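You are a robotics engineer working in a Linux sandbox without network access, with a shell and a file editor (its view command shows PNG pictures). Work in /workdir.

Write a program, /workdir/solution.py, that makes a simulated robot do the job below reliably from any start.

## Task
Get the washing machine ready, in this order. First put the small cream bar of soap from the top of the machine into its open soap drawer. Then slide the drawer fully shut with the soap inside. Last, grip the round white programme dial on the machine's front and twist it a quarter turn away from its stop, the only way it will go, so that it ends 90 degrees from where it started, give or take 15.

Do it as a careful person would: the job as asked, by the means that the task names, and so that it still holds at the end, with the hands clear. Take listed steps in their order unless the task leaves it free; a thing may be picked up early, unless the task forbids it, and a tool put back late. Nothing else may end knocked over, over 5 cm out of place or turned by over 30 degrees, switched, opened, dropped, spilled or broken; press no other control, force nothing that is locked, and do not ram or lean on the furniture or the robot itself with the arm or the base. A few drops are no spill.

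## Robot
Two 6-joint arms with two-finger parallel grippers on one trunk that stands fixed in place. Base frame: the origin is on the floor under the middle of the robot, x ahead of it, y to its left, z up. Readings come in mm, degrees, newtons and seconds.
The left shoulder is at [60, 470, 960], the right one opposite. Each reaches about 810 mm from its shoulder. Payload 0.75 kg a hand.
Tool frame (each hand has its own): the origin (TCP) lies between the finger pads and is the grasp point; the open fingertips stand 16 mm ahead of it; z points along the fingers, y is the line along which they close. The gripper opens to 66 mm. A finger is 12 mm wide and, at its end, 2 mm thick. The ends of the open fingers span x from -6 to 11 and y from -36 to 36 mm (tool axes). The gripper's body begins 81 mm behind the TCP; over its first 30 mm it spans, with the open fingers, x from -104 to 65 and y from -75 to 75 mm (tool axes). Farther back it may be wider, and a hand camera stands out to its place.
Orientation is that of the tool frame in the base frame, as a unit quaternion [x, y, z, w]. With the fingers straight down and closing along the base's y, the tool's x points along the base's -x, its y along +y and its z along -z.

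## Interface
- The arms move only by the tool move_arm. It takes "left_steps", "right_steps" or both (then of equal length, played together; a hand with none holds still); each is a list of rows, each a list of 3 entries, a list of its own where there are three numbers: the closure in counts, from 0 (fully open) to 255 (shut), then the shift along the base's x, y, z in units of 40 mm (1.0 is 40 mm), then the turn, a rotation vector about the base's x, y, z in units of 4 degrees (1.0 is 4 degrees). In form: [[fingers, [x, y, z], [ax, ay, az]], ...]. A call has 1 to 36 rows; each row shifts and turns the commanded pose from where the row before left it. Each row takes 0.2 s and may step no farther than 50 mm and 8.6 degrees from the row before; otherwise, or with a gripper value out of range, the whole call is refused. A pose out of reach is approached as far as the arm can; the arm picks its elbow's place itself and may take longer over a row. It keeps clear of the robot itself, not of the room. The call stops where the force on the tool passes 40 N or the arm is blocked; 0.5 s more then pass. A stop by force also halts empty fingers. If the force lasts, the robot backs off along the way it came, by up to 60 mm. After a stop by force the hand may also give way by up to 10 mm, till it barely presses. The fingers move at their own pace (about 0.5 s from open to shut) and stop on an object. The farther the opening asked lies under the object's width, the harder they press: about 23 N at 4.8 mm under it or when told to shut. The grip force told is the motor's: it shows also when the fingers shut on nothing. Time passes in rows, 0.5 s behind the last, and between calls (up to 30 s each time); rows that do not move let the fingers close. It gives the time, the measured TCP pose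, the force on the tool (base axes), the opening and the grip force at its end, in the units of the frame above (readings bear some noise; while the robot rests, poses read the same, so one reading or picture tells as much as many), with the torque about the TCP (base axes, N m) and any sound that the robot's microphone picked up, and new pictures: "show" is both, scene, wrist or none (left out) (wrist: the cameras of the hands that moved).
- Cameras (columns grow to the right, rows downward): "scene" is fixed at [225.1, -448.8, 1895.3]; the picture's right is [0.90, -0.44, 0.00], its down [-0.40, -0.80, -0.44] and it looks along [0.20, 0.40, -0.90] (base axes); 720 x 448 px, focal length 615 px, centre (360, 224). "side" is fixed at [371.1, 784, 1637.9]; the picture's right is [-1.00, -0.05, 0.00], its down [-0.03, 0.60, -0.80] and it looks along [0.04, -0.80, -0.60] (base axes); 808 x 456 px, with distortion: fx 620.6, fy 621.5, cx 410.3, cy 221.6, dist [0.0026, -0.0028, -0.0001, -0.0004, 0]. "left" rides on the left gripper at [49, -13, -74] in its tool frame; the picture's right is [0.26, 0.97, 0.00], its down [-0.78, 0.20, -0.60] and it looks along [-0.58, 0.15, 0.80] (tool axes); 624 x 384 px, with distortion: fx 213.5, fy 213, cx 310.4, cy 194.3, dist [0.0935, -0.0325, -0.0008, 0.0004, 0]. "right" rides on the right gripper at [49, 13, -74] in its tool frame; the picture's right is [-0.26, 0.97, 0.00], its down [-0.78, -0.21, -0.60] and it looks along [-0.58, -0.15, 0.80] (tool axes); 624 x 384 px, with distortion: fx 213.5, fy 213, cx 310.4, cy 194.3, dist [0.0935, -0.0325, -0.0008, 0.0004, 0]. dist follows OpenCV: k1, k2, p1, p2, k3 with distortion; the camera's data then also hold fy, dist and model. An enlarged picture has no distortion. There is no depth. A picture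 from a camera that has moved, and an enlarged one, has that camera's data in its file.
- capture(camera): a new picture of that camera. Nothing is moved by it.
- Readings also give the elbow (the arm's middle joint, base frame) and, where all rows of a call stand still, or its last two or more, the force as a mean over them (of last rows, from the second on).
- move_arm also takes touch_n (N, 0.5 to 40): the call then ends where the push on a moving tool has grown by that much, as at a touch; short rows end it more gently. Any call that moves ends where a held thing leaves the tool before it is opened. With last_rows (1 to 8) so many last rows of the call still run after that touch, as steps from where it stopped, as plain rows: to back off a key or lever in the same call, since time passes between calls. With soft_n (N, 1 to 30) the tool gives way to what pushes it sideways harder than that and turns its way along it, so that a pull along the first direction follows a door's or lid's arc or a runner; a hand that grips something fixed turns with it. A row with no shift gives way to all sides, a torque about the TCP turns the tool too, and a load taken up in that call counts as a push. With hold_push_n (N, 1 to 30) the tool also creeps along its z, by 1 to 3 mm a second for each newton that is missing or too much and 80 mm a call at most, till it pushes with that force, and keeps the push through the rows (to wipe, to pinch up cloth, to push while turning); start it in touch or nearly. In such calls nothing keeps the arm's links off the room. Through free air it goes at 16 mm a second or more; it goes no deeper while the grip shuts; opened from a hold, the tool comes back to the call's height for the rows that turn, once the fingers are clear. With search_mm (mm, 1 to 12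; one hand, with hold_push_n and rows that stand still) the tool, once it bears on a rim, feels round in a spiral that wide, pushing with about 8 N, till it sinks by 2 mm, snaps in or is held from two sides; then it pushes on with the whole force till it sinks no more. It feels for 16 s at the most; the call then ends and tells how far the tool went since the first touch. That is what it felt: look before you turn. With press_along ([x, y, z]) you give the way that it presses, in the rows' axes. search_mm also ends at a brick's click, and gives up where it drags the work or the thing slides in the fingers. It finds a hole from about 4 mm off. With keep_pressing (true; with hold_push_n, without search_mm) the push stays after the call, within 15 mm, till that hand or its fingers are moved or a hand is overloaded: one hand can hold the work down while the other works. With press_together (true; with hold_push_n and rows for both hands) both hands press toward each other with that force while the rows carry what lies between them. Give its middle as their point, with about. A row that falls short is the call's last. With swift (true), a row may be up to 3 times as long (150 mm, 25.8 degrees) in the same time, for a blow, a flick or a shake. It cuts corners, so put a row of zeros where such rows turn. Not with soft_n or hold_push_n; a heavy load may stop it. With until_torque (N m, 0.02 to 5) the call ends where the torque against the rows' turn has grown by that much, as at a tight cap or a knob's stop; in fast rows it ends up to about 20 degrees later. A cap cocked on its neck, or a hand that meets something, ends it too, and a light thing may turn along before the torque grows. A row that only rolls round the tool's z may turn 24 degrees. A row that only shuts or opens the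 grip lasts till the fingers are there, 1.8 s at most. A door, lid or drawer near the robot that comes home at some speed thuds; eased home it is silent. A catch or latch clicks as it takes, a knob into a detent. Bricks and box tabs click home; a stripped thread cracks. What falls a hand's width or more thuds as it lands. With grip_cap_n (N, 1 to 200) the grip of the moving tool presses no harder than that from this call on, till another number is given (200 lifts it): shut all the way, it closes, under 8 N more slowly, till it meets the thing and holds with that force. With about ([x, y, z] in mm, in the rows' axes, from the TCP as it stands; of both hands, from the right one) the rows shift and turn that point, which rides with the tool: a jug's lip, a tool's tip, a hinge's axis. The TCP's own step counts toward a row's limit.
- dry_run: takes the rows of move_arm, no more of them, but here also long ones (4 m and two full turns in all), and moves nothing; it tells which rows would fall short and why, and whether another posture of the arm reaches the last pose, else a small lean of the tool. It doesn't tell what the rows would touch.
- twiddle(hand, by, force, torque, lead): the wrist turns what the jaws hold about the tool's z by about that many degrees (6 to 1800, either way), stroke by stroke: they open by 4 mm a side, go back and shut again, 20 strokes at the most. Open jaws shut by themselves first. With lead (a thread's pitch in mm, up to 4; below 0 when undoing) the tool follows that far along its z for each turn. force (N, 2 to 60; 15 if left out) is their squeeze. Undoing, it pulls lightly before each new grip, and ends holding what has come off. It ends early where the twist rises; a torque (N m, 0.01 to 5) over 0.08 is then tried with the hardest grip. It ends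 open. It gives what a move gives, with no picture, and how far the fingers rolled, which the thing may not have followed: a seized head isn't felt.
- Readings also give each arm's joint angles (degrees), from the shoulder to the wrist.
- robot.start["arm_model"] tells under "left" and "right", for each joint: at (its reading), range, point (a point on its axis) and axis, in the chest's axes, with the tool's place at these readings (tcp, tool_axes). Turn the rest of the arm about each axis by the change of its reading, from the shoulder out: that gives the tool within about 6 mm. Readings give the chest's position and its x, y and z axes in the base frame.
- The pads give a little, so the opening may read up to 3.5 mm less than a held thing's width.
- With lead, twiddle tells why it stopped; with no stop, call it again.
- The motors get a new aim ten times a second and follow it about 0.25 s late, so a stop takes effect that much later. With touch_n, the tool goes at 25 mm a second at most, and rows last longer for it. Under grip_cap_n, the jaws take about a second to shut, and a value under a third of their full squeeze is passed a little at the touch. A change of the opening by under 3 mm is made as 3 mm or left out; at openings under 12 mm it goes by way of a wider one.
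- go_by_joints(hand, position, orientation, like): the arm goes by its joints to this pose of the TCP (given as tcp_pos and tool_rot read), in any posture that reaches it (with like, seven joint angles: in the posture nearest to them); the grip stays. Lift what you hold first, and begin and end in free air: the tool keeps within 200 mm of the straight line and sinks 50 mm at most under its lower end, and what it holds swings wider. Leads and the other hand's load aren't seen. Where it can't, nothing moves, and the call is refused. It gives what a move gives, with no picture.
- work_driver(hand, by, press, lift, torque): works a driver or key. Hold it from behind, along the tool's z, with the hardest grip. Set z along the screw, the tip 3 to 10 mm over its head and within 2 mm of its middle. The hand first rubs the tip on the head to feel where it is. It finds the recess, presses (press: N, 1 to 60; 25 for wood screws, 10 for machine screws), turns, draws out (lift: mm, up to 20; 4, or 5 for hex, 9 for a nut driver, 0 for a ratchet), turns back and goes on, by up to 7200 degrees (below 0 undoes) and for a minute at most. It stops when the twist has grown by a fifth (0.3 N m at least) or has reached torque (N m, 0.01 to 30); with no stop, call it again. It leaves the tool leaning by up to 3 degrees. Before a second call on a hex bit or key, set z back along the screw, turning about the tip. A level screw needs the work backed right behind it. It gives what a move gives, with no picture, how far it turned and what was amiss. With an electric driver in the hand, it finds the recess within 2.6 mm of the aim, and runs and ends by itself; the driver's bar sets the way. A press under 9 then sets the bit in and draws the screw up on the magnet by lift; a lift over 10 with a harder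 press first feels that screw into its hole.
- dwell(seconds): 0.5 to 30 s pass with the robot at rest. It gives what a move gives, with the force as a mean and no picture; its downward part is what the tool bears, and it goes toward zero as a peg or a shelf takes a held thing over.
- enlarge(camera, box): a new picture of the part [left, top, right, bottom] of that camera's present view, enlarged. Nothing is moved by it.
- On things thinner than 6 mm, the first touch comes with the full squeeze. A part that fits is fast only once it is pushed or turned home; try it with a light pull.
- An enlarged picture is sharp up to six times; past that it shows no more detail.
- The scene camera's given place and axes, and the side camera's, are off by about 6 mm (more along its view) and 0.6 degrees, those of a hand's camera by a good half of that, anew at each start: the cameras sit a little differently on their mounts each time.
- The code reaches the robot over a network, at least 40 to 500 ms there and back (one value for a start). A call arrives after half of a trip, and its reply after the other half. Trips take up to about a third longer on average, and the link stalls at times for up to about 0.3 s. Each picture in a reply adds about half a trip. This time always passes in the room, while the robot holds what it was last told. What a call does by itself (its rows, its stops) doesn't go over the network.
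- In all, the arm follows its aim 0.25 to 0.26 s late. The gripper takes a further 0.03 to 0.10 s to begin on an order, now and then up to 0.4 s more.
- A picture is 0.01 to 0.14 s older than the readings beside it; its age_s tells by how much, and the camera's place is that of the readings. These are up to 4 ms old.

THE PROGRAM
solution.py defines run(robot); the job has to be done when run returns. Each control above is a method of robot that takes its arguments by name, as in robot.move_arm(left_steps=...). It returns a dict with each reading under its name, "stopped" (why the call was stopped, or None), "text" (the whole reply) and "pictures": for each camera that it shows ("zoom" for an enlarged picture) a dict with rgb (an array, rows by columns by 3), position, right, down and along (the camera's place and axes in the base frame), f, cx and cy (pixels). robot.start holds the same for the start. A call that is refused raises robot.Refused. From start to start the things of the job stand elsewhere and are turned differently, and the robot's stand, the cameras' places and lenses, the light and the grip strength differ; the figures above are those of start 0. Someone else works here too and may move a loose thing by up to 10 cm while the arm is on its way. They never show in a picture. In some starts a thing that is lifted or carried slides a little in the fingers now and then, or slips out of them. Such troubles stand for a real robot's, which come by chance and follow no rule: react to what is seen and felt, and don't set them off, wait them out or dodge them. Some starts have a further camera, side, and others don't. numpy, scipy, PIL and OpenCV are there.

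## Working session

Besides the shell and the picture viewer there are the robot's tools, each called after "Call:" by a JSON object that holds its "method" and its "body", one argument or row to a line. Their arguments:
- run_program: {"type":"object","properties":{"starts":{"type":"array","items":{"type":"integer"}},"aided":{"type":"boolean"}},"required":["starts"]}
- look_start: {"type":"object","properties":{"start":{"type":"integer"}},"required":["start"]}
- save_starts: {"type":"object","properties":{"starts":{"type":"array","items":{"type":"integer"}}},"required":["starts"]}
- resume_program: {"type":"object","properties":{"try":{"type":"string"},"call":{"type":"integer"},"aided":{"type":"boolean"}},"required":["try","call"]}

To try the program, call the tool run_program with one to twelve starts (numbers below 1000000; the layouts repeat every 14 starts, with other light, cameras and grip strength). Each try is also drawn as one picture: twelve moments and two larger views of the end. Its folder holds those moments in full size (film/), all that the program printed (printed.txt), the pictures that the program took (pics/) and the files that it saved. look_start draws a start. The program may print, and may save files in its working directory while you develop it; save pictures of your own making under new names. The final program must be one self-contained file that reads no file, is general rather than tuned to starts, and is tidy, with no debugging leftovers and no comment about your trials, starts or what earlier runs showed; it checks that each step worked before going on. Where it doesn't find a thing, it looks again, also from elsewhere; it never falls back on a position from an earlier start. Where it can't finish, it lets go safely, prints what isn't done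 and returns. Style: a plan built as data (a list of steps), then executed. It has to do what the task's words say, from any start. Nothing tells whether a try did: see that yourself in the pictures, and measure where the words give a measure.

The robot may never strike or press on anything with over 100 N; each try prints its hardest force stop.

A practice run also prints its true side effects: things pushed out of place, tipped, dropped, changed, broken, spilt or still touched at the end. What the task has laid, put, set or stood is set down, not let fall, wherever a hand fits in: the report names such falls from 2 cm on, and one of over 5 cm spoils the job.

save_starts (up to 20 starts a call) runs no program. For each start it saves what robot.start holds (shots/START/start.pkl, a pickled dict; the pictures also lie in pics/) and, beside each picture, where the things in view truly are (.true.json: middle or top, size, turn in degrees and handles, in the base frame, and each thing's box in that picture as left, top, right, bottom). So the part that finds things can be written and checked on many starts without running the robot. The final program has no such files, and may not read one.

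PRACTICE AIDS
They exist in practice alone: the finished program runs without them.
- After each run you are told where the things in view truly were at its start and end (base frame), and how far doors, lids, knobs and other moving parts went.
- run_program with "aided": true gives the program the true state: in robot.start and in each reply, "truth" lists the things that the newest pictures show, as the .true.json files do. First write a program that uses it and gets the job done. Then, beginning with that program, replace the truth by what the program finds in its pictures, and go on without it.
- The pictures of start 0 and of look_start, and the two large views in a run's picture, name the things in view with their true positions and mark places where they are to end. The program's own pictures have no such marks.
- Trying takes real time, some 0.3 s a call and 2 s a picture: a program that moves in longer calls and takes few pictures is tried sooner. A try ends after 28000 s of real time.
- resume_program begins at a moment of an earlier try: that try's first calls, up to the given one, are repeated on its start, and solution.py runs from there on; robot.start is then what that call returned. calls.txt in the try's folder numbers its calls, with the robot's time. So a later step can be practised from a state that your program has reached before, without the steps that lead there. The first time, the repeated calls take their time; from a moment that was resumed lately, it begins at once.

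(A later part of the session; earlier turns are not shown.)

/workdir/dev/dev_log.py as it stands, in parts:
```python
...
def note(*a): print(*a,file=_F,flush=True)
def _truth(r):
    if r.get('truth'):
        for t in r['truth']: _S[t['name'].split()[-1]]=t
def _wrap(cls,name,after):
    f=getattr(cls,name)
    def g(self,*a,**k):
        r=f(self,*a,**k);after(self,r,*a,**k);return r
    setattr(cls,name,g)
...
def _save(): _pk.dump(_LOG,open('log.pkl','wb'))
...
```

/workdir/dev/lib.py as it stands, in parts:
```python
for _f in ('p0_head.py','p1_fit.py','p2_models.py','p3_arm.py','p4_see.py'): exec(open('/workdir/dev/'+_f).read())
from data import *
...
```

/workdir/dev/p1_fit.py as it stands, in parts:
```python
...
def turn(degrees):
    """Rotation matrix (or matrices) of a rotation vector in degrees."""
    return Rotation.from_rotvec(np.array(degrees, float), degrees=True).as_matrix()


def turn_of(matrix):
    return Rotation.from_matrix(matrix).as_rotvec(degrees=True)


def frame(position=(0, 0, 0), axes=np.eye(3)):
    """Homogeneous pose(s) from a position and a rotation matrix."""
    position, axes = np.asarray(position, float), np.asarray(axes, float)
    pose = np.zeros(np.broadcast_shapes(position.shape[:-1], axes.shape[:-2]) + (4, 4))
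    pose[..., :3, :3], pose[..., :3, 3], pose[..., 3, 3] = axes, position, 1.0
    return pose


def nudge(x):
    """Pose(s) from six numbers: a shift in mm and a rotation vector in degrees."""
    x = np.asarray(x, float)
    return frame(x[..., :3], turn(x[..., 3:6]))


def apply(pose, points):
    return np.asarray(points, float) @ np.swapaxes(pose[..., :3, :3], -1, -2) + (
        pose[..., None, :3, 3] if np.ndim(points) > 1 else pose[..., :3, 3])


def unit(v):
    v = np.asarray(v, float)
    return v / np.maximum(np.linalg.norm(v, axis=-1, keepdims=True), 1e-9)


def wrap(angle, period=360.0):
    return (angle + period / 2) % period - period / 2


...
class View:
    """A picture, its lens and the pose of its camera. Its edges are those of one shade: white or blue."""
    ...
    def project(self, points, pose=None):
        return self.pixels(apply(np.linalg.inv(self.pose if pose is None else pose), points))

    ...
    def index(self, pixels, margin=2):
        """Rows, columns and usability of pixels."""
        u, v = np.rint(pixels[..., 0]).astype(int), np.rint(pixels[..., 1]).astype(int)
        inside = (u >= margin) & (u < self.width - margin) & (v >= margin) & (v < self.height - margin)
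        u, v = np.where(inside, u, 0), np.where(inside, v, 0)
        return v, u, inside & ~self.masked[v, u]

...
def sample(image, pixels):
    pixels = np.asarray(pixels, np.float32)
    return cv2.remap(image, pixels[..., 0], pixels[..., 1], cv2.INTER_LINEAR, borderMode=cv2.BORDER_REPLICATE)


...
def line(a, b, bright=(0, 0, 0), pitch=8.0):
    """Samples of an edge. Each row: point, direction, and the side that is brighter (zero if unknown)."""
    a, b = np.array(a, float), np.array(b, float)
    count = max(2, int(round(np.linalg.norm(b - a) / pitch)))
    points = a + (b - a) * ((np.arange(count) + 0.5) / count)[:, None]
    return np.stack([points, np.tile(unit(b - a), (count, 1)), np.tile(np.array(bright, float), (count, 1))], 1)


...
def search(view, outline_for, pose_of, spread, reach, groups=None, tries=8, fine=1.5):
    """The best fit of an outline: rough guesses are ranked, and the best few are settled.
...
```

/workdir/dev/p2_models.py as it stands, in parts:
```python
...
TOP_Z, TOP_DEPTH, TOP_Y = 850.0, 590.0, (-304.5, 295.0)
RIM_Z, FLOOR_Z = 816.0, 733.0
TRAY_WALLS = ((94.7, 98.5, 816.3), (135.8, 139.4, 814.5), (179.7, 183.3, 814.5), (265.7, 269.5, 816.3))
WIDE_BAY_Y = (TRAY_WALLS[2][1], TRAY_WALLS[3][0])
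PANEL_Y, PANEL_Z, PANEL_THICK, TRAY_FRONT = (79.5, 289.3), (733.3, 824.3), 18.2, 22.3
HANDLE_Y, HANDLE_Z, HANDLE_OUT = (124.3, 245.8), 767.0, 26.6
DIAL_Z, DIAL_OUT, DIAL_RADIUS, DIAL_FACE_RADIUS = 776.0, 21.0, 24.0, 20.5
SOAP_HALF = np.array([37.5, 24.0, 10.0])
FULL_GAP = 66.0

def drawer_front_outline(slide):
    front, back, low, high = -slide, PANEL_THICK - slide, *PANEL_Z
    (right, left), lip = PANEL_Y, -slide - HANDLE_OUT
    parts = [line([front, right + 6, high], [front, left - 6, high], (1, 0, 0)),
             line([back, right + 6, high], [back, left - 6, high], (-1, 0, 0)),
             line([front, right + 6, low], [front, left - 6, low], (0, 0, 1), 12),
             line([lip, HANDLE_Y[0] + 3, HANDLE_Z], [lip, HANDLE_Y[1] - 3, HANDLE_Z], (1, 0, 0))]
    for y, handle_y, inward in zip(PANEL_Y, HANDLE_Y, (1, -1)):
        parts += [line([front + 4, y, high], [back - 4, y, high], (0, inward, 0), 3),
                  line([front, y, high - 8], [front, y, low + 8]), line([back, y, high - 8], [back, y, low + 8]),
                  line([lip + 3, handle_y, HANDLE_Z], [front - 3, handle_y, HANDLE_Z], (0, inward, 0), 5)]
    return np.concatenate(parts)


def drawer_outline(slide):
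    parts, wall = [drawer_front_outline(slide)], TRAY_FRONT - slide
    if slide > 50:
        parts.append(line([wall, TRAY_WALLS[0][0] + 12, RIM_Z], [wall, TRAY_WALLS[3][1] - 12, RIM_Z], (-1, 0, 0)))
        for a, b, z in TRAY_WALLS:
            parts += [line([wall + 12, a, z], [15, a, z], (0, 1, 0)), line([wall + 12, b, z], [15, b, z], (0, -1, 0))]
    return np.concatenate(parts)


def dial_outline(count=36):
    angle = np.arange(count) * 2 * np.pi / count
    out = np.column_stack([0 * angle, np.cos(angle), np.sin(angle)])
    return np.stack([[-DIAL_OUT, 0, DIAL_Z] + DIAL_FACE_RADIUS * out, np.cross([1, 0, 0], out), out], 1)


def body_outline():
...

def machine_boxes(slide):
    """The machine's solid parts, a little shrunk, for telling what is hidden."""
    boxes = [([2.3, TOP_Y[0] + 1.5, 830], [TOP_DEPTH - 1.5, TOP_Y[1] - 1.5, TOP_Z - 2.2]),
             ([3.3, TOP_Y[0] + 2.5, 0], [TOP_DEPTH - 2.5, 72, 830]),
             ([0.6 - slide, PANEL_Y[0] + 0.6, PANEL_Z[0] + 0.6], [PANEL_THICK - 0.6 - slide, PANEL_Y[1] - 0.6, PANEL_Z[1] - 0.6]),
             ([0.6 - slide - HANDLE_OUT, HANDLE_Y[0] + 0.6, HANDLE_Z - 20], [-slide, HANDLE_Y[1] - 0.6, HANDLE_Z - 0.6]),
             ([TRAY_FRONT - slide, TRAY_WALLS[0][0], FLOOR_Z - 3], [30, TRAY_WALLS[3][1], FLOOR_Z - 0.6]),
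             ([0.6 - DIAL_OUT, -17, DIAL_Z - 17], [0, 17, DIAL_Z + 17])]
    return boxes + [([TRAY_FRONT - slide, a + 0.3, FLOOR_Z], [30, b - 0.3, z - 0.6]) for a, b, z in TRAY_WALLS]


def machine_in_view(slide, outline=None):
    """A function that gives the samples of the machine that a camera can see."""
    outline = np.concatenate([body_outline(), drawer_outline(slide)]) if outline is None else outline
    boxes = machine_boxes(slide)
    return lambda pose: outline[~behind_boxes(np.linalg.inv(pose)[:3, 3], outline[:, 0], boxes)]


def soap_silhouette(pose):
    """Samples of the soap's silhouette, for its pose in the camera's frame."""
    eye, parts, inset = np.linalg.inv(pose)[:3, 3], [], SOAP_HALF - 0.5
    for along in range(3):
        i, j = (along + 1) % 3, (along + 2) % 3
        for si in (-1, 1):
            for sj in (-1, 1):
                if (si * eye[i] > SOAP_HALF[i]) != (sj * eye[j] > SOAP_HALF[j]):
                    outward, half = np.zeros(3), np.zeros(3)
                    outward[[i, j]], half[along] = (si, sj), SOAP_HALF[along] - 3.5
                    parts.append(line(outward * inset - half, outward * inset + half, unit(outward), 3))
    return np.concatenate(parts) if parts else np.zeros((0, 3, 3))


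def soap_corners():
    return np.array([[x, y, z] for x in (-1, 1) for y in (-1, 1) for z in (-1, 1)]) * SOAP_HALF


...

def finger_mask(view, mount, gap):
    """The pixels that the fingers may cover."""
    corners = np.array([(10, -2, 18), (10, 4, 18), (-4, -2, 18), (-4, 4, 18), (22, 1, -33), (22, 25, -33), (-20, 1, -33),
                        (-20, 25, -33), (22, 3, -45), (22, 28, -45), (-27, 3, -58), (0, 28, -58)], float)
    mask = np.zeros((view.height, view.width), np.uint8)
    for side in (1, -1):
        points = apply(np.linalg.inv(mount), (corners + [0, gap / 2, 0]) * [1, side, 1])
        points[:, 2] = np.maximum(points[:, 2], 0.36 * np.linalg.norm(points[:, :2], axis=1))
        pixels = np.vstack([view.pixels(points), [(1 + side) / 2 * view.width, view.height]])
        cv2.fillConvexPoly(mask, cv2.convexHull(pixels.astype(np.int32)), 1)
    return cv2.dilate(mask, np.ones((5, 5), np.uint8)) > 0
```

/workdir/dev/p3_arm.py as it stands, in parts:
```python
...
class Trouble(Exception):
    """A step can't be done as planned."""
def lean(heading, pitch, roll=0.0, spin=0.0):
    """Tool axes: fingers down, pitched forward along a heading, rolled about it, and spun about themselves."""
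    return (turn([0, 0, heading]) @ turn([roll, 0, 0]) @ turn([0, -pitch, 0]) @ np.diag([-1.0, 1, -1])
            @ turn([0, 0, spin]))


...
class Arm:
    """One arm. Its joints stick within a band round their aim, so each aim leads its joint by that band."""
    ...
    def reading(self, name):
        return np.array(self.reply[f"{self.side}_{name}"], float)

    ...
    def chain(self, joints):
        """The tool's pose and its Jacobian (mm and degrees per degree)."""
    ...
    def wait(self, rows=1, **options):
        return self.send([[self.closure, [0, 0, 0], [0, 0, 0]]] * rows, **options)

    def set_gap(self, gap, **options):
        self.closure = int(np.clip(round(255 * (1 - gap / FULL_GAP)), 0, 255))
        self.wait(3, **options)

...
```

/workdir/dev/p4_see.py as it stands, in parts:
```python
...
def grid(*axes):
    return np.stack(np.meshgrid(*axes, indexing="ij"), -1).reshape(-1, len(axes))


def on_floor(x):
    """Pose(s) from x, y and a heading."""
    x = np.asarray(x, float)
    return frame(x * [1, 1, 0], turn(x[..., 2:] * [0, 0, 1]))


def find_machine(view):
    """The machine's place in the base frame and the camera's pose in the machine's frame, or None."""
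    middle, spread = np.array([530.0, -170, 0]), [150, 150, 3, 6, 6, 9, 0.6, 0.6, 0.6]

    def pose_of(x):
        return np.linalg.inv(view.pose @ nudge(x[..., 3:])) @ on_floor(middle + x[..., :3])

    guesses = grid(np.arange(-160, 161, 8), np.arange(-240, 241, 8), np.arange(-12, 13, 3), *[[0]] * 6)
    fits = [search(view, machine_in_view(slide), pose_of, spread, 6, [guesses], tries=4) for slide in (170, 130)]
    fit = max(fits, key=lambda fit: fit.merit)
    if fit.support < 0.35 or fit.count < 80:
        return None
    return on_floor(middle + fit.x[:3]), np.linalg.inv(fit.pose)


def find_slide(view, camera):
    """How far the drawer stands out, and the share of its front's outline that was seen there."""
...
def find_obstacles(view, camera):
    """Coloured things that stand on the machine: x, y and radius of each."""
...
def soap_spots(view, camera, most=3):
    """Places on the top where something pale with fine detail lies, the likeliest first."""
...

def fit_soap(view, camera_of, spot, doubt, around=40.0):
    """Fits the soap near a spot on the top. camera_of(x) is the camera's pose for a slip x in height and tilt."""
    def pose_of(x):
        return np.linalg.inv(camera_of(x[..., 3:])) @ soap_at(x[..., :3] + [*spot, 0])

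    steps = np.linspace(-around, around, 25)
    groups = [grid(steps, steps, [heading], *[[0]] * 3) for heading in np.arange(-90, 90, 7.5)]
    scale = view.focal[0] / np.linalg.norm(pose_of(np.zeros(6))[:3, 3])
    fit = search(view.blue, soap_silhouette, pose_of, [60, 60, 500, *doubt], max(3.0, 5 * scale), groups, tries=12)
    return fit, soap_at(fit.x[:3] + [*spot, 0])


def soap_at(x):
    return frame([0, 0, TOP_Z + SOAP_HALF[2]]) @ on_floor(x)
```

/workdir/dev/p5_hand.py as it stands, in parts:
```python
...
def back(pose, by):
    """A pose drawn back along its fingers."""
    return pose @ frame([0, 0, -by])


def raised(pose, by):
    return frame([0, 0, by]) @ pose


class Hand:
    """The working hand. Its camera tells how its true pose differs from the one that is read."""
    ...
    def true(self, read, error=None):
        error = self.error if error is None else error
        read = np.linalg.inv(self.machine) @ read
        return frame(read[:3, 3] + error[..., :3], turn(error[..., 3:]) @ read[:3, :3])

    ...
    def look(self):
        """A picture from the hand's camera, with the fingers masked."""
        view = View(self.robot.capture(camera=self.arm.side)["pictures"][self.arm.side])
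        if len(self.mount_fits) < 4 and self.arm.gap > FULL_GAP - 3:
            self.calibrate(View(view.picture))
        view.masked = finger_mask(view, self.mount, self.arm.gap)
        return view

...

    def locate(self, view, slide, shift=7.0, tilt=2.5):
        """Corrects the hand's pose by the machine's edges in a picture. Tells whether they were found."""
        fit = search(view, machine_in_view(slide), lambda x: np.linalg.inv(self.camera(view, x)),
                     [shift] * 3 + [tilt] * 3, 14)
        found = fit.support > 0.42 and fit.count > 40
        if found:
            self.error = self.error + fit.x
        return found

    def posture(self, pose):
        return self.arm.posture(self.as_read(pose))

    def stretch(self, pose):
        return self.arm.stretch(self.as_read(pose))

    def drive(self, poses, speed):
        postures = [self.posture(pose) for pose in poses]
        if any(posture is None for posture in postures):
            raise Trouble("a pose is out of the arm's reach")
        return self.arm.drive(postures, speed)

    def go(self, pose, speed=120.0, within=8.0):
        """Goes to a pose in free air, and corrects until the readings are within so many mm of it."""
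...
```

View /tmp/m.png

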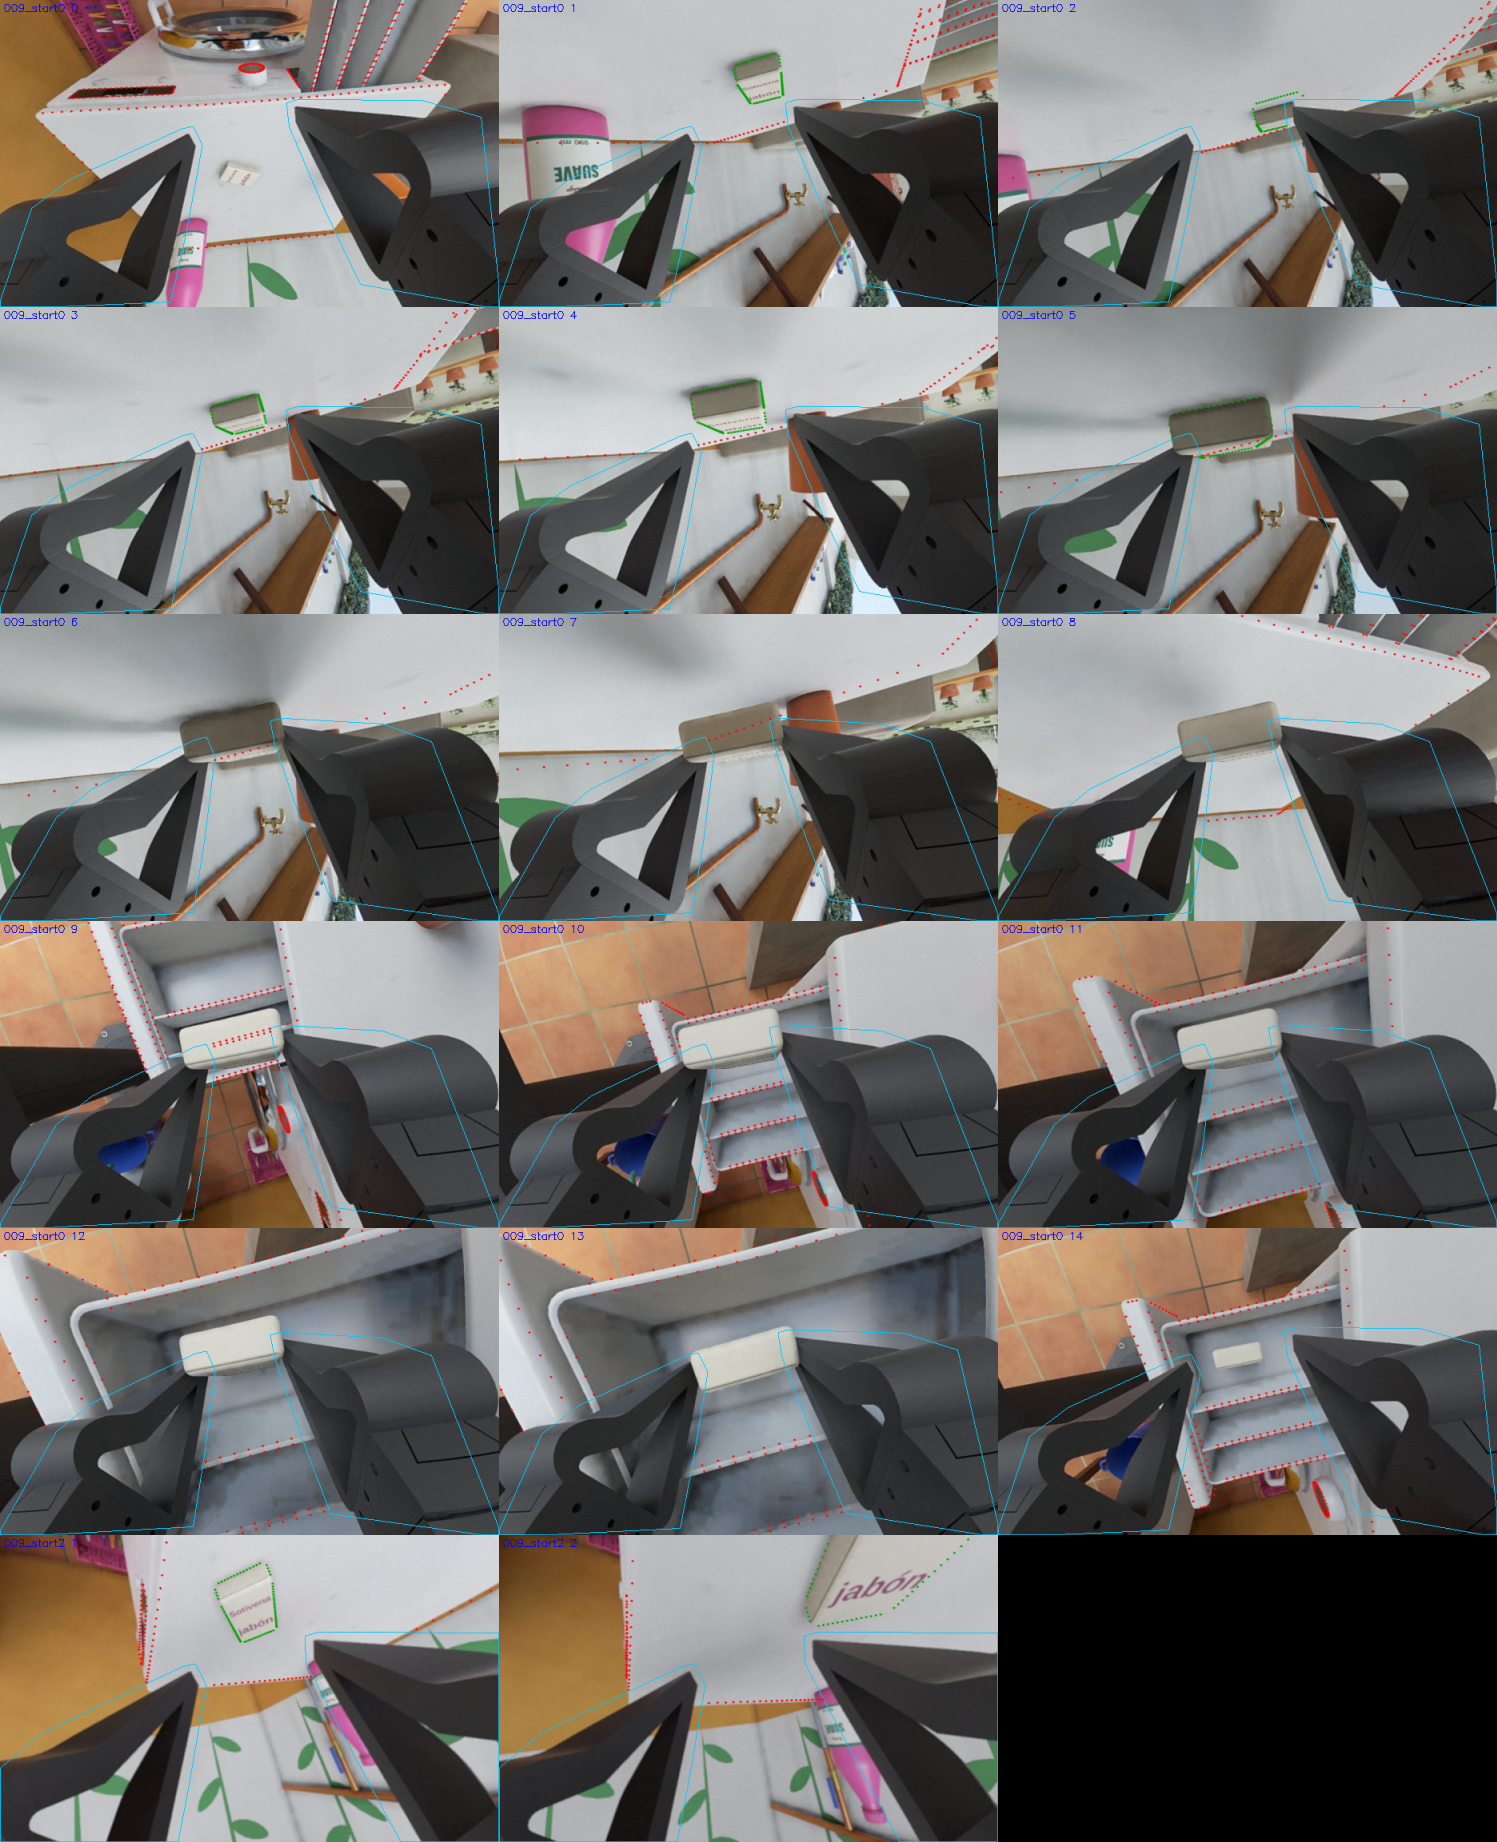

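```bash
cd /workdir/dev; python3 - <<'E'
s=open('p2_models.py').read()
s=s.replace("RIM_Z, FLOOR_Z = 816.0, 733.0","RIM_Z, FLOOR_Z = 816.0, 741.0")
s=s.replace("""                    parts.append(line(outward * inset - half, outward * inset + half, unit(outward), 3))
""","""                    middle = outward * inset
                    foreshortened = np.linalg.norm(np.cross(unit(half), unit(middle - eye)))
                    parts.append(line(middle - half, middle + half, unit(outward), 2.5 / max(foreshortened, 0.1)))
""")
i=s.index("def finger_mask")
s=s[:i]+'''def cover(view, points, *pixels):
    """The pixels inside the hull of some points, given in the camera's frame, and of further pixels."""
    points[:, 2] = np.maximum(points[:, 2], 0.36 * np.linalg.norm(points[:, :2], axis=1))
    mask = np.zeros((view.height, view.width), np.uint8)
    cv2.fillConvexPoly(mask, cv2.convexHull(np.vstack([view.pixels(points), *pixels]).astype(np.int32)), 1)
    return cv2.dilate(mask, np.ones((5, 5), np.uint8)) > 0


def finger_mask(view, mount, gap):
    """The pixels that the fingers may cover."""
    corners = np.array([(10, -1, 17), (10, 4, 17), (-3, -1, 17), (-3, 4, 17), (22, 1, -33), (22, 25, -33), (-20, 1, -33),
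                        (-20, 25, -33), (22, 3, -45), (22, 28, -45), (-27, 3, -58), (0, 28, -58)]) + [0, gap / 2, 0]
    return np.any([cover(view, apply(np.linalg.inv(mount), corners * [1, side, 1]), [column, view.height])
                   for side, column in ((1, view.width), (-1, 0))], 0)


# Balls that hold the hand and what it grips: x, y, z and radius (tool frame).
HAND_BALLS = np.array([(3, 33, 5, 13), (3, -33, 5, 13), (0, 42, -42, 26), (0, -42, -42, 26), (0, 56, -98, 28),
                       (0, -56, -98, 28), (0, 0, -100, 42), (-82, 0, -103, 36), (46, 10, -90, 28), (0, 0, -150, 46),
                       (0, 0, -200, 52), (-10, 0, 15, 30), (-32, 0, 36, 30)], float)


def clearance(pose, obstacles):
    """The least distance between the hand and the things that stand on the machine."""
    if not len(obstacles):
        return np.inf
    balls = apply(pose, HAND_BALLS[:, :3])
    beside = np.linalg.norm(balls[:, None, :2] - obstacles[:, :2], axis=2) - obstacles[:, 2]
    above = np.maximum(balls[:, 2:] - TOP_Z - OBSTACLE_HEIGHT, 0)
    return float((np.hypot(np.maximum(beside, 0), above) - HAND_BALLS[:, 3:]).min())


'''
s=s.replace("FULL_GAP = 66.0","OBSTACLE_HEIGHT = 120.0\nFULL_GAP = 66.0")
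open('p2_models.py','w').write(s)

s=open('p4_see.py').read()
i=s.index("def fit_soap")
s=s[:i]+'''def soap_at(x):
    return frame([0, 0, TOP_Z + SOAP_HALF[2]]) @ on_floor(x)


def fit_soap(view, camera_of, spot, doubt, around=40.0):
    """Fits the soap near a spot on the top: the fit and the soap's pose.

    camera_of(change) is the camera's pose; its height and tilt may change by about the doubt (mm, degrees)."""
    def change_of(x):
        return np.concatenate([0 * x[..., :2], x[..., 3:], 0 * x[..., :1]], -1)

    def pose_of(x):
        return np.linalg.inv(camera_of(change_of(x))) @ soap_at(x[..., :3] + [*spot, 0])

    steps = np.linspace(-around, around, 25)
    groups = [grid(steps, steps, [heading], [0], [0], [0]) for heading in np.arange(-90, 90, 7.5)]
    scale = view.focal[0] / np.linalg.norm(pose_of(np.zeros(6))[:3, 3])
    fit = search(view.blue, soap_silhouette, pose_of, [60, 60, 500, doubt[0], doubt[1], doubt[1]], max(3.0, 5 * scale),
                 groups, tries=12)
    return fit._replace(x=change_of(fit.x)), soap_at(fit.x[:3] + [*spot, 0])


def cream_in_drawer(view, camera, slide):
    """The area (square mm, at the rim's height) of the largest cream patch that shows in the drawer's opening."""
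    points = grid(np.arange(TRAY_FRONT - slide + 4, -4, 1.0), np.arange(TRAY_WALLS[0][1] + 2, TRAY_WALLS[3][0] - 2, 1.0), [RIM_Z])
    pixels = view.project(points, camera).reshape(len(np.unique(points[:, 0])), -1, 2)
    seen = view.index(pixels)[2]
    if not seen.any():
        return 0
    colour = cv2.GaussianBlur(np.log(sample(view.rgb, pixels).astype(np.float32) + 25), (0, 0), 1.0)
    colour -= np.median(colour[seen], axis=0)
    cream = seen & (colour @ [0.75, 0.25, -1] > 0.09) & (colour[..., 1] > -0.15) & (colour[..., 0] - colour[..., 1] < 0.2)
    cream = cv2.morphologyEx(cream.astype(np.uint8), cv2.MORPH_OPEN, np.ones((5, 5), np.uint8))
    return int(cv2.connectedComponentsWithStats(cream)[2][1:, cv2.CC_STAT_AREA].max(initial=0))


def read_dial(view, camera):
    """The angle of the dial's red pointer, clockwise from the top, or None."""
    fit = search(view, lambda pose: dial_outline(), lambda x: np.linalg.inv(camera) @ frame(x), [0.7, 1.5, 1.5], 4)
    angles, radii = np.radians(np.arange(0, 360, 2.0))[:, None], np.arange(9, 17.5, 1.0)
    points = np.stack([0 * angles * radii - DIAL_OUT, -np.sin(angles) * radii, DIAL_Z + np.cos(angles) * radii], -1)
    pixels = view.pixels(apply(fit.pose, points.reshape(-1, 3))).reshape(len(angles), -1, 2)
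    red = np.log(sample(view.rgb, pixels).astype(np.float32) + 15) @ np.float32([1, -1, 0])
    ridge = np.where(view.index(pixels)[2], red - np.maximum(np.roll(red, 9, 0), np.roll(red, -9, 0)), 0).mean(1)
    best = int(ridge.argmax())
    if ridge[best] < 0.08:
        return None
    near = np.arange(-5, 6)
    return float(wrap(2 * (best + np.average(near, weights=np.maximum(ridge[(best + near) % len(ridge)], 0)))))


'''
s=s.replace('''def find_machine(view):
    """The machine's place in the base frame and the camera's pose in the machine's frame, or None."""
    middle, spread = np.array([530.0, -170, 0]), [150, 150, 3, 6, 6, 9, 0.6, 0.6, 0.6]
''','''def find_machine(view, tilt=0.6):
    """The machine's place in the base frame and the camera's pose in the machine's frame, or None."""
    middle, spread = np.array([530.0, -170, 0]), [150, 150, 3, 6, 6, 9, tilt, tilt, tilt]
''')
open('p4_see.py','w').write(s)

s=open('p5_hand.py').read()
s=s.replace('''        fit = search(view, machine_in_view(slide), lambda x''','''        fit = search(view, machine_in_view(slide, outline), lambda x''').replace("shift=7.0, tilt=2.5):","shift=7.0, tilt=2.5, outline=None):")
s=s.replace('''    def drive(self, poses, speed):''','''    def drive(self, poses, speed, **options):''').replace("return self.arm.drive(postures, speed)","return self.arm.drive(postures, speed, **options)")
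s=s.replace('''    def drive(self, poses, speed, **options):''','''    def route(self, poses):
        """The poses that the hand passes on its way through these."""
        postures = [self.arm.joints] + [self.posture(pose) for pose in poses]
        if any(posture is None for posture in postures):
            raise Trouble("a pose is out of the arm's reach")
        return [self.true(self.arm.chain(a + share * (b - a))[0])
                for a, b in zip(postures, postures[1:]) for share in np.linspace(0.1, 1, 10)]

    def drive(self, poses, speed, **options):''')
open('p5_hand.py','w').write(s)
E
cat > p6_job.py <<'E'
# ---------------------------------------------------------------- the job

PARKED = {"left": frame([300, 640, 1130], lean(20, 15)), "right": frame([280, -700, 1120], lean(0, 10))}
LOOKOUTS = [frame([-60, y, 1020], lean(heading, 14)) for y, heading in ((-30, 15), (-170, 10), (40, 45))]
DIAL_TURN = 90.0


class Touch(NamedTuple):
    """A way to go at the soap: take it, fetch it nearer, or swing it round. The pose is the hand's, in the soap's frame."""
    kind: str
    pose: np.ndarray


def grips(kind, pitches):
    """Grips across the soap near one end, so that its other end reaches down into the drawer."""
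    return [(0.8 * (pitch - pitches[0]) + 2.5 * abs(roll),
             Touch(kind, frame(axes=turn([0, 0, end])) @ frame([-21, 0, 11.5 + 0.45 * abs(roll)], lean(0, pitch, roll))))
            for end in (0, 180) for pitch in pitches for roll in (0, 4, -4, 8, -8)]


def swings():
    """Places beside one end of the soap, from which a push turns that end away from the robot."""
    return [(0, Touch("swing", frame(axes=turn([0, 0, end])) @ frame([26 - 3 * slant / 15, -50 * side, 14], lean(side * (90 - slant), 45))))
            for end in (0, 180) for side in (1, -1) for slant in (0, 15, 30)]


class Job:
    """What is known of the room, and the steps of the job. Poses are in the machine's frame."""

    def __init__(self, robot):
        self.robot, self.arm = robot, Arm(robot, "right")
        self.arms = {"left": Arm(robot, "left"), "right": self.arm}
        self.hand = self.slide = self.hold = self.dial_start = None
        self.obstacles, self.fixed_cameras = np.zeros((0, 3)), {}
        self.stretch_limit, self.dial_way = 588.0, 1

    # -- looking

    def picture(self, camera):
        return View(self.robot.capture(camera=camera)["pictures"][camera])

    def park(self, side):
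        arm = self.arms[side]
        arm.drive([arm.posture(PARKED[side])], 200)

    def survey(self):
        """Finds the machine, how far its drawer stands out, and what stands on it."""
        self.park("left")
        self.park("right")
        for name in ("scene", "side", "right"):
            if name not in self.robot.start["pictures"]:
                continue
            if name == "right":
                self.arm.drive([self.arm.posture(frame([330, -200, 1120], lean(20, 10)))], 200)
            view = self.picture(name)
            found = find_machine(view, 2.5 if name == "right" else 0.6)
            if found:
                break
        else:
            raise Trouble("no camera shows the machine")
        machine, camera = found
        if name != "right":
            self.fixed_cameras[name] = camera
        self.slide, self.obstacles = find_slide(view, camera)[0], find_obstacles(view, camera)
        self.hand = Hand(self.robot, self.arm, machine)

    def spot_soap(self, view, camera_of, spots, doubt, around=40.0):
        """The soap's pose and the change that it asks of the camera's, or None."""
        found = [fit_soap(view, camera_of, spot, doubt, around) for spot in spots]
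        found = [(fit, soap) for fit, soap in found if fit.support > 0.58 and fit.count >= 40]
        if found:
            fit, soap = max(found, key=lambda pair: pair[0].merit)
            return soap, fit.x
        return None

    def find_soap(self):
        """Looks for the soap on the top, from several places if need be."""
        hand = self.hand
        for lookout in LOOKOUTS:
            self.travel(lookout, speed=200, within=25)
            view = hand.look()
            hand.locate(view, self.slide, 12, 3)
            found = self.spot_soap(view, lambda x: hand.camera(view, x), soap_spots(view, hand.camera(view), 2), (2, 0.5))
            if found:
                return found[0]
            for name, camera in self.fixed_cameras.items():
                view = self.picture(name)
                found = self.spot_soap(view, lambda x: camera @ nudge(0 * x), soap_spots(view, camera), (1, 1))
                if found:
                    return found[0]
        raise Trouble("the soap is not to be seen on the machine")

    def see_soap_again(self, soap, around, doubt):
        """The soap's pose if it still lies about there, else None. The hand's height and tilt are corrected by it."""
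        hand, view = self.hand, self.hand.look()
        found = self.spot_soap(view, lambda x: hand.camera(view, x), [soap[:2, 3]], doubt, around)
        if not found or np.linalg.norm(found[0][:2, 3] - soap[:2, 3]) > 1.3 * around:
            return None
        hand.error = hand.error + found[1]
        return found[0] if found[0][:3, 0] @ soap[:3, 0] > 0 else found[0] @ frame(axes=turn([0, 0, 180]))

    # -- moving

    def travel(self, pose, speed=120.0, within=15.0):
        """Goes to a pose, by a higher way where the straight one passes too near to something."""
        hand = self.hand
        room = min(20.0, clearance(hand.pose, self.obstacles) - 2, clearance(pose, self.obstacles) - 2)
        for rise in (0, 40, 80, 120):
            detour = [raised(back(end, 0.5 * rise), 0.6 * rise) for end in (hand.pose, pose)] if rise else []
            if min(clearance(passed, self.obstacles) for passed in hand.route(detour + [pose])) >= room:
                break
        else:
            raise Trouble("something stands in the hand's way")
        if detour:
            hand.drive(detour, speed)
        hand.go(pose, speed, within)

    def holding(self):
        return self.arm.closure == 255 and 12 < self.arm.gap < 56

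    # -- the soap

    def choose_touch(self, soap):
        """The best way to go at the soap where it lies."""
        hand, rated = self.hand, []
        for extra, options in ((0, grips("take", (36, 39, 42))), (60, grips("fetch", (46, 50, 54, 57))), (200, swings())):
            for cost, touch in options:
                pose = soap @ touch.pose
                room = min(clearance(back(pose, by), self.obstacles) for by in (0, 50, 100))
                if hand.stretch(pose) > self.stretch_limit or room < 8:
                    continue
                if touch.kind == "swing":
                    away, end = unit(soap[:2, 3] - self.shoulder()), (soap @ frame(touch.pose[:3, 3] * [1, 0, 0]))[:2, 3]
                    cost = -30 * unit(end - soap[:2, 3]) @ away - 60 * unit(pose[:2, 2]) @ away
                rated.append((extra + cost + max(0, hand.stretch(pose) - 550) + 2 * max(0, 30 - room), touch))
        for _, touch in sorted(rated, key=lambda pair: pair[0]):
            if all(hand.posture(back(soap @ touch.pose, by)) is not None for by in (0, 110)):
                return touch
        raise Trouble("the soap lies where the hand can't get at it")

    def shoulder(self):
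        return apply(np.linalg.inv(self.hand.machine), self.arm.shoulder)[:2]

    def close_in(self, soap):
        """Brings the hand to the soap in stages and looks at each. Returns the touch and the soap, or None if it has gone."""
        hand = self.hand
        self.travel(raised(back(soap @ self.choose_touch(soap).pose, 100), 20), 150)
        soap = self.see_soap_again(soap, 45, (10, 3))
        if soap is None:
            return None
        touch = self.choose_touch(soap)
        self.travel(back(soap @ touch.pose, 48), 80, 5)
        soap = self.see_soap_again(soap, 16, (4, 1.2))
        if soap is None:
            return None
        if touch.kind == "swing":
            self.arm.set_gap(0)
        hand.go(soap @ touch.pose, 40, 3)
        if touch.kind != "swing":
            soap = self.see_soap_again(soap, 10, (2, 0.5))
        return None if soap is None else (touch, soap)

    def take_soap(self):
        """Ends with the soap lifted, in a grip that suits the drawer."""
        hand = self.hand
        for _ in range(7):
            self.arm.set_gap(FULL_GAP)
            reached = self.close_in(self.find_soap())
            if reached and reached[0].kind == "swing":
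                touch, soap = reached
                across = -np.sign(touch.pose[1, 3]) * soap[:3, 1]
                hand.drive([frame(56 * across) @ soap @ touch.pose], 40)
            elif reached:
                touch, soap = reached
                self.arm.set_gap(0)
                self.arm.wait(2)
                self.hold = self.grip_on(soap)
                if self.holding():
                    hand.go(raised(back(hand.pose, 25), 15), 60, 12)
                if self.holding() and touch.kind == "take":
                    return
                if self.holding():
                    self.lay_soap_near()
                self.arm.set_gap(FULL_GAP)
            hand.go(raised(back(hand.pose, 40), 40), 100, 25)
        raise Trouble("the soap could not be taken")

    def grip_on(self, soap):
        """The soap's pose in the tool frame, once the fingers have squared and centred it."""
        hold = np.linalg.inv(self.hand.pose) @ soap
        along = unit(hold[:3, 0] * [1, 0, 1] * np.sign(hold[2, 0]))
        return frame(hold[:3, 3] * [1, 0, 1], np.column_stack([along, [0, 1, 0], np.cross(along, [0, 1, 0])]))

    def lay_soap_near(self):
        """Lays the held soap on a free place near the top's front edge, pointing away from the robot."""
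        hand, places = self.hand, []
        for y in (-40, -100, 20, -160):
            way = np.array([80, y]) - self.shoulder()
            places.append(soap_at([80, y, np.degrees(np.arctan2(way[1], way[0])) + 12]) @ np.linalg.inv(self.hold))
        place = max(places, key=lambda pose: min(clearance(pose, self.obstacles), 45))
        self.travel(raised(place, 30), 80, 6)
        if self.holding():
            hand.drive([place], 30)
        self.arm.set_gap(FULL_GAP)

    def over_bay(self, pitch, height=None):
        """The hand's pose with the soap in the middle of the wide bay: on its floor, or at a height above it."""
        axes = lean(90, pitch, -10, 180)
        corners = apply(frame(axes=axes) @ self.hold, soap_corners())
        low, high = corners.min(0), corners.max(0)
        lowest = RIM_Z + 5 - 81 * np.cos(np.radians(pitch)) + 104 * np.sin(np.radians(pitch))
        return frame([TRAY_FRONT - self.slide + 63, max(WIDE_BAY_Y[0] + 9 - low[1], WIDE_BAY_Y[0] + 32),
                      max(FLOOR_Z - low[2], lowest) if height is None else height - low[2]], axes)

    def look_past_soap(self, shift, tilt):
        """Checks how the soap sits in the fingers, and where the hand is."""
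        hand, view = self.hand, self.hand.look()
        if not self.holding():
            raise Trouble("the soap slipped out of the fingers")
        fit = search(view.blue, soap_silhouette, lambda x: np.linalg.inv(hand.mount) @ nudge(x) @ self.hold,
                     [4, 1, 4, 1, 6, 1], 8)
        if fit.support > 0.6:
            self.hold = hand.mount @ fit.pose
        view.masked = view.masked | cover(view, apply(np.linalg.inv(hand.mount) @ self.hold, soap_corners()))
        return hand.locate(view, self.slide, shift, tilt)

    def stow_soap(self):
        """Carries the soap over the top and the drawer, and sets it down on one end in the wide bay."""
        hand = self.hand
        for pose in (frame([45, 0, 940], lean(25, 32)), frame([45, 15, 945], lean(60, 32, 0, 180))):
            self.travel(pose, 120, 20)
            self.arm.wait()
            if not self.holding():
                raise Trouble("the soap slipped out of the fingers")
        self.travel(frame([-75, 130, 915], lean(90, 33, -10, 180)), 120, 20)
        located = self.look_past_soap(10, 3)
        hand.go(self.over_bay(33, RIM_Z + 18), 80, 5)
        if not self.look_past_soap(5, 1.5) and not located:
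            raise Trouble("the hand's camera doesn't find the drawer")
        hand.go(self.over_bay(27, FLOOR_Z + 35), 50, 4)
        self.look_past_soap(3, 1)
        place = self.over_bay(26)
        hand.drive([place], 25)
        if hand.pose[2, 3] > place[2, 3] + 5:
            hand.drive([place], 20)
        self.arm.set_gap(self.arm.gap + 12)
        above = self.over_bay(30, RIM_Z + 18)
        self.hold = None
        hand.go(above, 50, 15)
        self.arm.set_gap(FULL_GAP)
        view = hand.look()
        self.see_drawer(view)
        if cream_in_drawer(view, hand.camera(view), self.slide) < 120:
            raise Trouble("the soap is not to be seen in the drawer")

    # -- the drawer

    def see_drawer(self, view, shift=5.0, tilt=1.5):
        """Finds the hand by the machine's fixed edges, and then how far the drawer stands out."""
        if not self.hand.locate(view, self.slide, shift, tilt, fixed_outline(self.slide)):
            return False
        slide, support = find_slide(view, self.hand.camera(view))
        if support > 0.2:
            self.slide = slide
        return support > 0.2

    def pushing(self, slide, off=0.0):
        """The hand's pose with its shut fingertips on the drawer's front. It leans more as the machine comes nearer."""
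        return frame([-slide - off - 15, 140, 806], lean(10, float(np.interp(slide, [0, 170], [62, 5]))))

    def shut_drawer(self):
        hand = self.hand
        if self.slide > 45:
            start = self.pushing(self.slide, 12)
            self.travel(raised(start, 80), 120, 8)
            self.see_drawer(hand.look(), 8, 2.5)
            self.arm.set_gap(0)
            start = self.pushing(self.slide, 12)
            hand.go(raised(start, 45), 80, 5)
            hand.go(start, 50, 8)
            stopped = hand.drive([self.pushing(slide) for slide in np.linspace(self.slide, 28, 8)], 60)
            self.slide = max(0.0, -hand.pose[0, 3] - 15)
            if stopped:
                raise Trouble(f"the drawer doesn't slide in ({stopped})")
        for overshoot in (6, 12, 20, None):
            hand.go(raised(self.pushing(self.slide, 35), 20), 80, 12)
            self.arm.set_gap(FULL_GAP)
            seen = self.see_drawer(hand.look(), 7, 2.5)
            if seen and self.slide <= 1.5:
                return
            if overshoot:
                self.arm.set_gap(0)
                hand.go(self.pushing(self.slide, 10), 60, 6)
                hand.drive([self.pushing(0, -overshoot)], 20)
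                self.slide = max(0.0, -hand.pose[0, 3] - 15)
        raise Trouble("the drawer is not seen to be shut")

    # -- the dial

    def at_dial(self, angle, off=0.0, pitch=74.0):
        """The hand's pose with the middle of its pads on the dial's axis, rolled clockwise by an angle."""
        return (frame([-12 - off, 0, DIAL_Z], turn([angle, 0, 0])) @ frame(axes=lean(0, pitch, 0, 180))
                @ frame([-2, 0, -8]))

    def see_dial(self, pose, shift, tilt):
        self.hand.go(pose, 100, 6)
        view = self.hand.look()
        if not self.hand.locate(view, self.slide, shift, tilt):
            raise Trouble("the hand's camera doesn't find the dial")
        return read_dial(view, self.hand.camera(view))

    def turn_dial(self):
        hand = self.hand
        self.arm.set_gap(FULL_GAP)
        self.see_dial(raised(self.at_dial(0, 50, 58), 30), 9, 3)
        for _ in range(4):
            angle = self.see_dial(self.at_dial(0, 32), 4, 1.5)
            if angle is None:
                raise Trouble("the dial's pointer is not to be seen")
            if self.dial_start is None:
                self.dial_start = angle
            rest = wrap(self.dial_start + self.dial_way * DIAL_TURN - angle)
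            if abs(rest) <= 6:
                return
            self.twist(rest)
        raise Trouble("the dial doesn't stay at a quarter turn")

    def twist(self, by):
        """Grips the dial, rolls the hand about its axis, and lets go."""
        hand = self.hand
        hand.go(self.at_dial(0, 18), 50, 3)
        hand.go(self.at_dial(0), 30, 3)
        self.arm.set_gap(0)
        self.arm.wait(2)
        if self.holding():
            gripped = frame([0, 0, -DIAL_Z]) @ hand.pose
            hand.drive([frame([0, 0, DIAL_Z], turn([angle, 0, 0])) @ gripped
                        for angle in np.linspace(0, by, 2 + int(abs(by) / 4))[1:]], 40)
        self.arm.set_gap(FULL_GAP)
        hand.go(frame([-32, 0, 0]) @ hand.pose, 40, 12)

    # -- the end

    def withdraw(self):
        self.travel(frame([-110, -30, 960], lean(10, 35, 0, 180)), 120, 30)


class Step(NamedTuple):
    name: str
    act: object
    tries: int = 2
    restart_at: int = 0


PLAN = [
    Step("find the washing machine", Job.survey),
    Step("take the soap", Job.take_soap),
    Step("put the soap into the drawer", Job.stow_soap),
    Step("shut the drawer", Job.shut_drawer),
    Step("turn the dial a quarter turn", Job.turn_dial),
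    Step("take the hand away", Job.withdraw),
]


def run(robot):
    job = Job(robot)
    for step in PLAN:
        try:
            step.act(job)
        except Trouble as trouble:
            print(f"{step.name}: {trouble}")
            return


E
python3 - <<'E'
s=open('/workdir/dev/p2_models.py').read()
i=s.index("def drawer_outline");j=s.index("def dial_outline")
s=s[:i]+'''def tray_outline(slide):
    """The tray's long walls, which look the same wherever the drawer stands."""
    if slide < 50:
        return np.zeros((0, 3, 3))
    return np.concatenate([line([TRAY_FRONT - slide + 12, y, z], [15, y, z], (0, inward, 0))
                           for a, b, z in TRAY_WALLS for y, inward in ((a, 1), (b, -1))])


'''+s[j:]
s=s.replace('''def machine_boxes(slide):''','''def fixed_outline(slide):
    return np.concatenate([body_outline(), tray_outline(slide)])


def machine_boxes(slide):''')
s=s.replace("np.concatenate([body_outline(), drawer_outline(slide)])","np.concatenate([fixed_outline(slide), drawer_front_outline(slide)])")
s=s.replace('''                  line([lip + 3, handle_y, HANDLE_Z], [front - 3, handle_y, HANDLE_Z], (0, inward, 0), 5)]
''','''                  line([lip + 3, handle_y, HANDLE_Z], [front - 3, handle_y, HANDLE_Z], (0, inward, 0), 5)]
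    if slide > 50:
        wall = TRAY_FRONT - slide
        parts.append(line([wall, TRAY_WALLS[0][0] + 12, RIM_Z], [wall, TRAY_WALLS[3][1] - 12, RIM_Z], (-1, 0, 0)))
''')
open('/workdir/dev/p2_models.py','w').write(s)
E
cat > dev_job.py <<'E'
def _soapnote():
    t=_S.get('soap');return (np.array(t['centre'])-_S['O'],wrap(t['yaw']+90,180),t['tilt']) if t and 'O' in _S else ''
def _spot(j,r,view,*a,**k):
    f=_S['fit'];note('  spot',None if r is None else (r[0][:2,3],turn_of(r[0][:3,:3])[2].round(1),r[1][2:5]),'lastfit %.2f n %d'%(f.support,f.count),'true',_soapnote())
    if r is not None and _LOG and _LOG[-1]['pic'] is view.picture: _LOG[-1].update(soap=r[0],camera_after=j.hand.camera(view,r[1]));_save()
_wrap(Job,'spot_soap',_spot)
_wrap(Job,'choose_touch',lambda j,r,soap:note('  touch',r.kind,'pitch %.0f'%np.degrees(np.arccos(-r.pose[2,2])),'st %.0f'%j.hand.stretch(soap@r.pose),'room %.0f'%clearance(soap@r.pose,j.obstacles)))
def _past(j,r,*a):
    note('  hold',j.hold[:3,3],'ang %.1f'%np.degrees(np.arccos(j.hold[2,0])),'soap est',(j.hand.pose@j.hold)[:3,3],'true',_soapnote());_LOG[-1].update(soap=j.hand.pose@j.hold);_save()
_wrap(Job,'look_past_soap',_past)
_wrap(Job,'grip_on',lambda j,r,*a:note('  grip',r[:3,3],'ang %.1f'%np.degrees(np.arccos(r[2,0])),'gap',j.arm.gap,j.arm.reading('grip_force')))
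_wrap(Job,'see_drawer',lambda j,r,*a:(note('  drawer',r,j.slide,'true',_S.get('drawer',{}).get('now'),_soapnote()),_LOG[-1].update(slide=j.slide),_save()))
def _fn(name,after):
    f=globals()[name]
    def g(*a,**k):
        r=f(*a,**k);after(r,*a,**k);return r
    globals()[name]=g
_fn('find_slide',lambda r,*a:note('  find_slide',r))
_fn('cream_in_drawer',lambda r,*a:note('  cream',r))
_fn('read_dial',lambda r,*a:note('  dial',r,'true',_S.get('dial',{}).get('now')))
_fn('find_obstacles',lambda r,*a:note('  obstacles',r.round().tolist()))
def _sent(A,r,rows,**k):
    extra={k:v for k,v in r.items() if not k.startswith(('left_','right_','chest')) and k not in('text','pictures','clock','truth') and v}
    if extra: note('    reply',str(extra)[:300])
_wrap(Arm,'send',_sent)
_cap=Job.picture
def _pic(j,c):
    v=_cap(j,c);return v
_run=run
def run(robot):
    _truth(robot.start)
    if 'drawer' in _S:_S['O']=np.array(_S['drawer']['handles'][0])+[194,-185,-751]
    cap=robot.capture
    def capture(**k):
        r=cap(**k);_truth(r);return r
    robot.capture=capture
    _run(robot)
E
cat > mk.sh <<'E'
#!/bin/bash
cd /workdir/dev; ./build.sh p0_head.py p1_fit.py p2_models.py p3_arm.py p4_see.py p5_hand.py p6_job.py "$@"
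python3 -c "import runpy,os;os.chdir('/tmp');runpy.run_path('/workdir/solution.py')"
E
chmod +x mk.sh; ./mk.sh dev_log.py dev_job.py
```

```text
(no output)
```

Call:
{"method": "run_program", "body": {
  "starts": [2,4],
  "aided": true
}}

```text
start 2: the program ran to its end; ended at 134 s after 58 calls; force stops 3, the hardest at 43 N; side effects: none; picture: runs/010_start2/film.png
truly, at the start (base frame, mm): guest soap middle [661.0, -287.0, 860.0], turned 44.0 degrees; washing machine soap drawer middle [487.0, -35.0, 770.0], slid to 170.0 (shut 0.0, open 200.0); washing machine program dial middle [566.0, -215.0, 776.0], turned to 0.0 degrees (shut 0.0, open 315.0); washing machine power button middle [574.0, -370.0, 760.0], slid to -0.0 (shut 0.0, open 2.0)
truly, at the end (base frame, mm): guest soap middle [667.0, 7.0, 751.0], turned 0.0 degrees; washing machine soap drawer middle [657.0, -35.0, 770.0], slid to -0.0 (shut 0.0, open 200.0); washing machine program dial middle [566.0, -215.0, 776.0], turned to 0.0 degrees (shut 0.0, open 315.0); washing powder cup middle [735.0, 5.0, 905.0], turned -90.0 degrees; washing machine door middle [573.0, -222.0, 442.0], turned to 0.0 degrees (shut 0.0, open 130.0)
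truly, parts that move: washing machine soap drawer slides from 0 (shut) to 200 (open) mm: 170 at the start, -0 to 170 on the way, -0 at the end; washing machine program dial turns from 0 (shut) to 315 (open) degrees: 0 at the start, 0 to 0 on the way, 0 at the end; washing machine power button slides from 0 (shut) to 2 (open) mm: -0 at the start, -0 to -0 on the way, -0 at the end; washing machine start button slides from 0 (shut) to 2 (open) mm: -0 at the start, -0 to -0 on the way, -0 at the end; washing machine door turns from 0 (shut) to 130 (open) degrees: 0 at the start, 0 to 0 on the way, 0 at the end
shut the drawer: the drawer is not seen to be shut

start 4: the program ran to its end; ended at 159 s after 78 calls; force stops 1, the hardest at 40 N; side effects: none; picture: runs/010_start4/film.png
truly, at the start (base frame, mm): guest soap middle [590.0, -266.0, 860.0], turned 169.0 degrees; washing machine soap drawer middle [387.0, 16.0, 770.0], slid to 170.0 (shut 0.0, open 200.0); washing machine program dial middle [466.0, -165.0, 776.0], turned to 0.0 degrees (shut 0.0, open 315.0); washing powder cup middle [525.0, 10.0, 905.0], turned -90.0 degrees
truly, at the end (base frame, mm): guest soap middle [561.0, 62.0, 751.0], turned -2.0 degrees; washing machine soap drawer middle [557.0, 16.0, 770.0], slid to -0.0 (shut 0.0, open 200.0); washing machine program dial middle [466.0, -165.0, 776.0], turned to 89.3 degrees (shut 0.0, open 315.0); washing machine power button middle [474.0, -320.0, 760.0], slid to -0.0 (shut 0.0, open 2.0); washing powder cup middle [525.0, 10.0, 905.0], turned -90.0 degrees; washing machine start button middle [474.0, -425.0, 760.0], slid to -0.0 (shut 0.0, open 2.0)
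truly, parts that move: washing machine soap drawer slides from 0 (shut) to 200 (open) mm: 170 at the start, -0 to 170.8 on the way, -0 at the end; washing machine program dial turns from 0 (shut) to 315 (open) degrees: 0 at the start, 0 to 94.1 on the way, 89.3 at the end; washing machine power button slides from 0 (shut) to 2 (open) mm: -0 at the start, -0 to -0 on the way, -0 at the end; washing machine start button slides from 0 (shut) to 2 (open) mm: -0 at the start, -0 to -0 on the way, -0 at the end; washing machine door turns from 0 (shut) to 130 (open) degrees: 0 at the start, 0 to 0 on the way, 0 at the end
```

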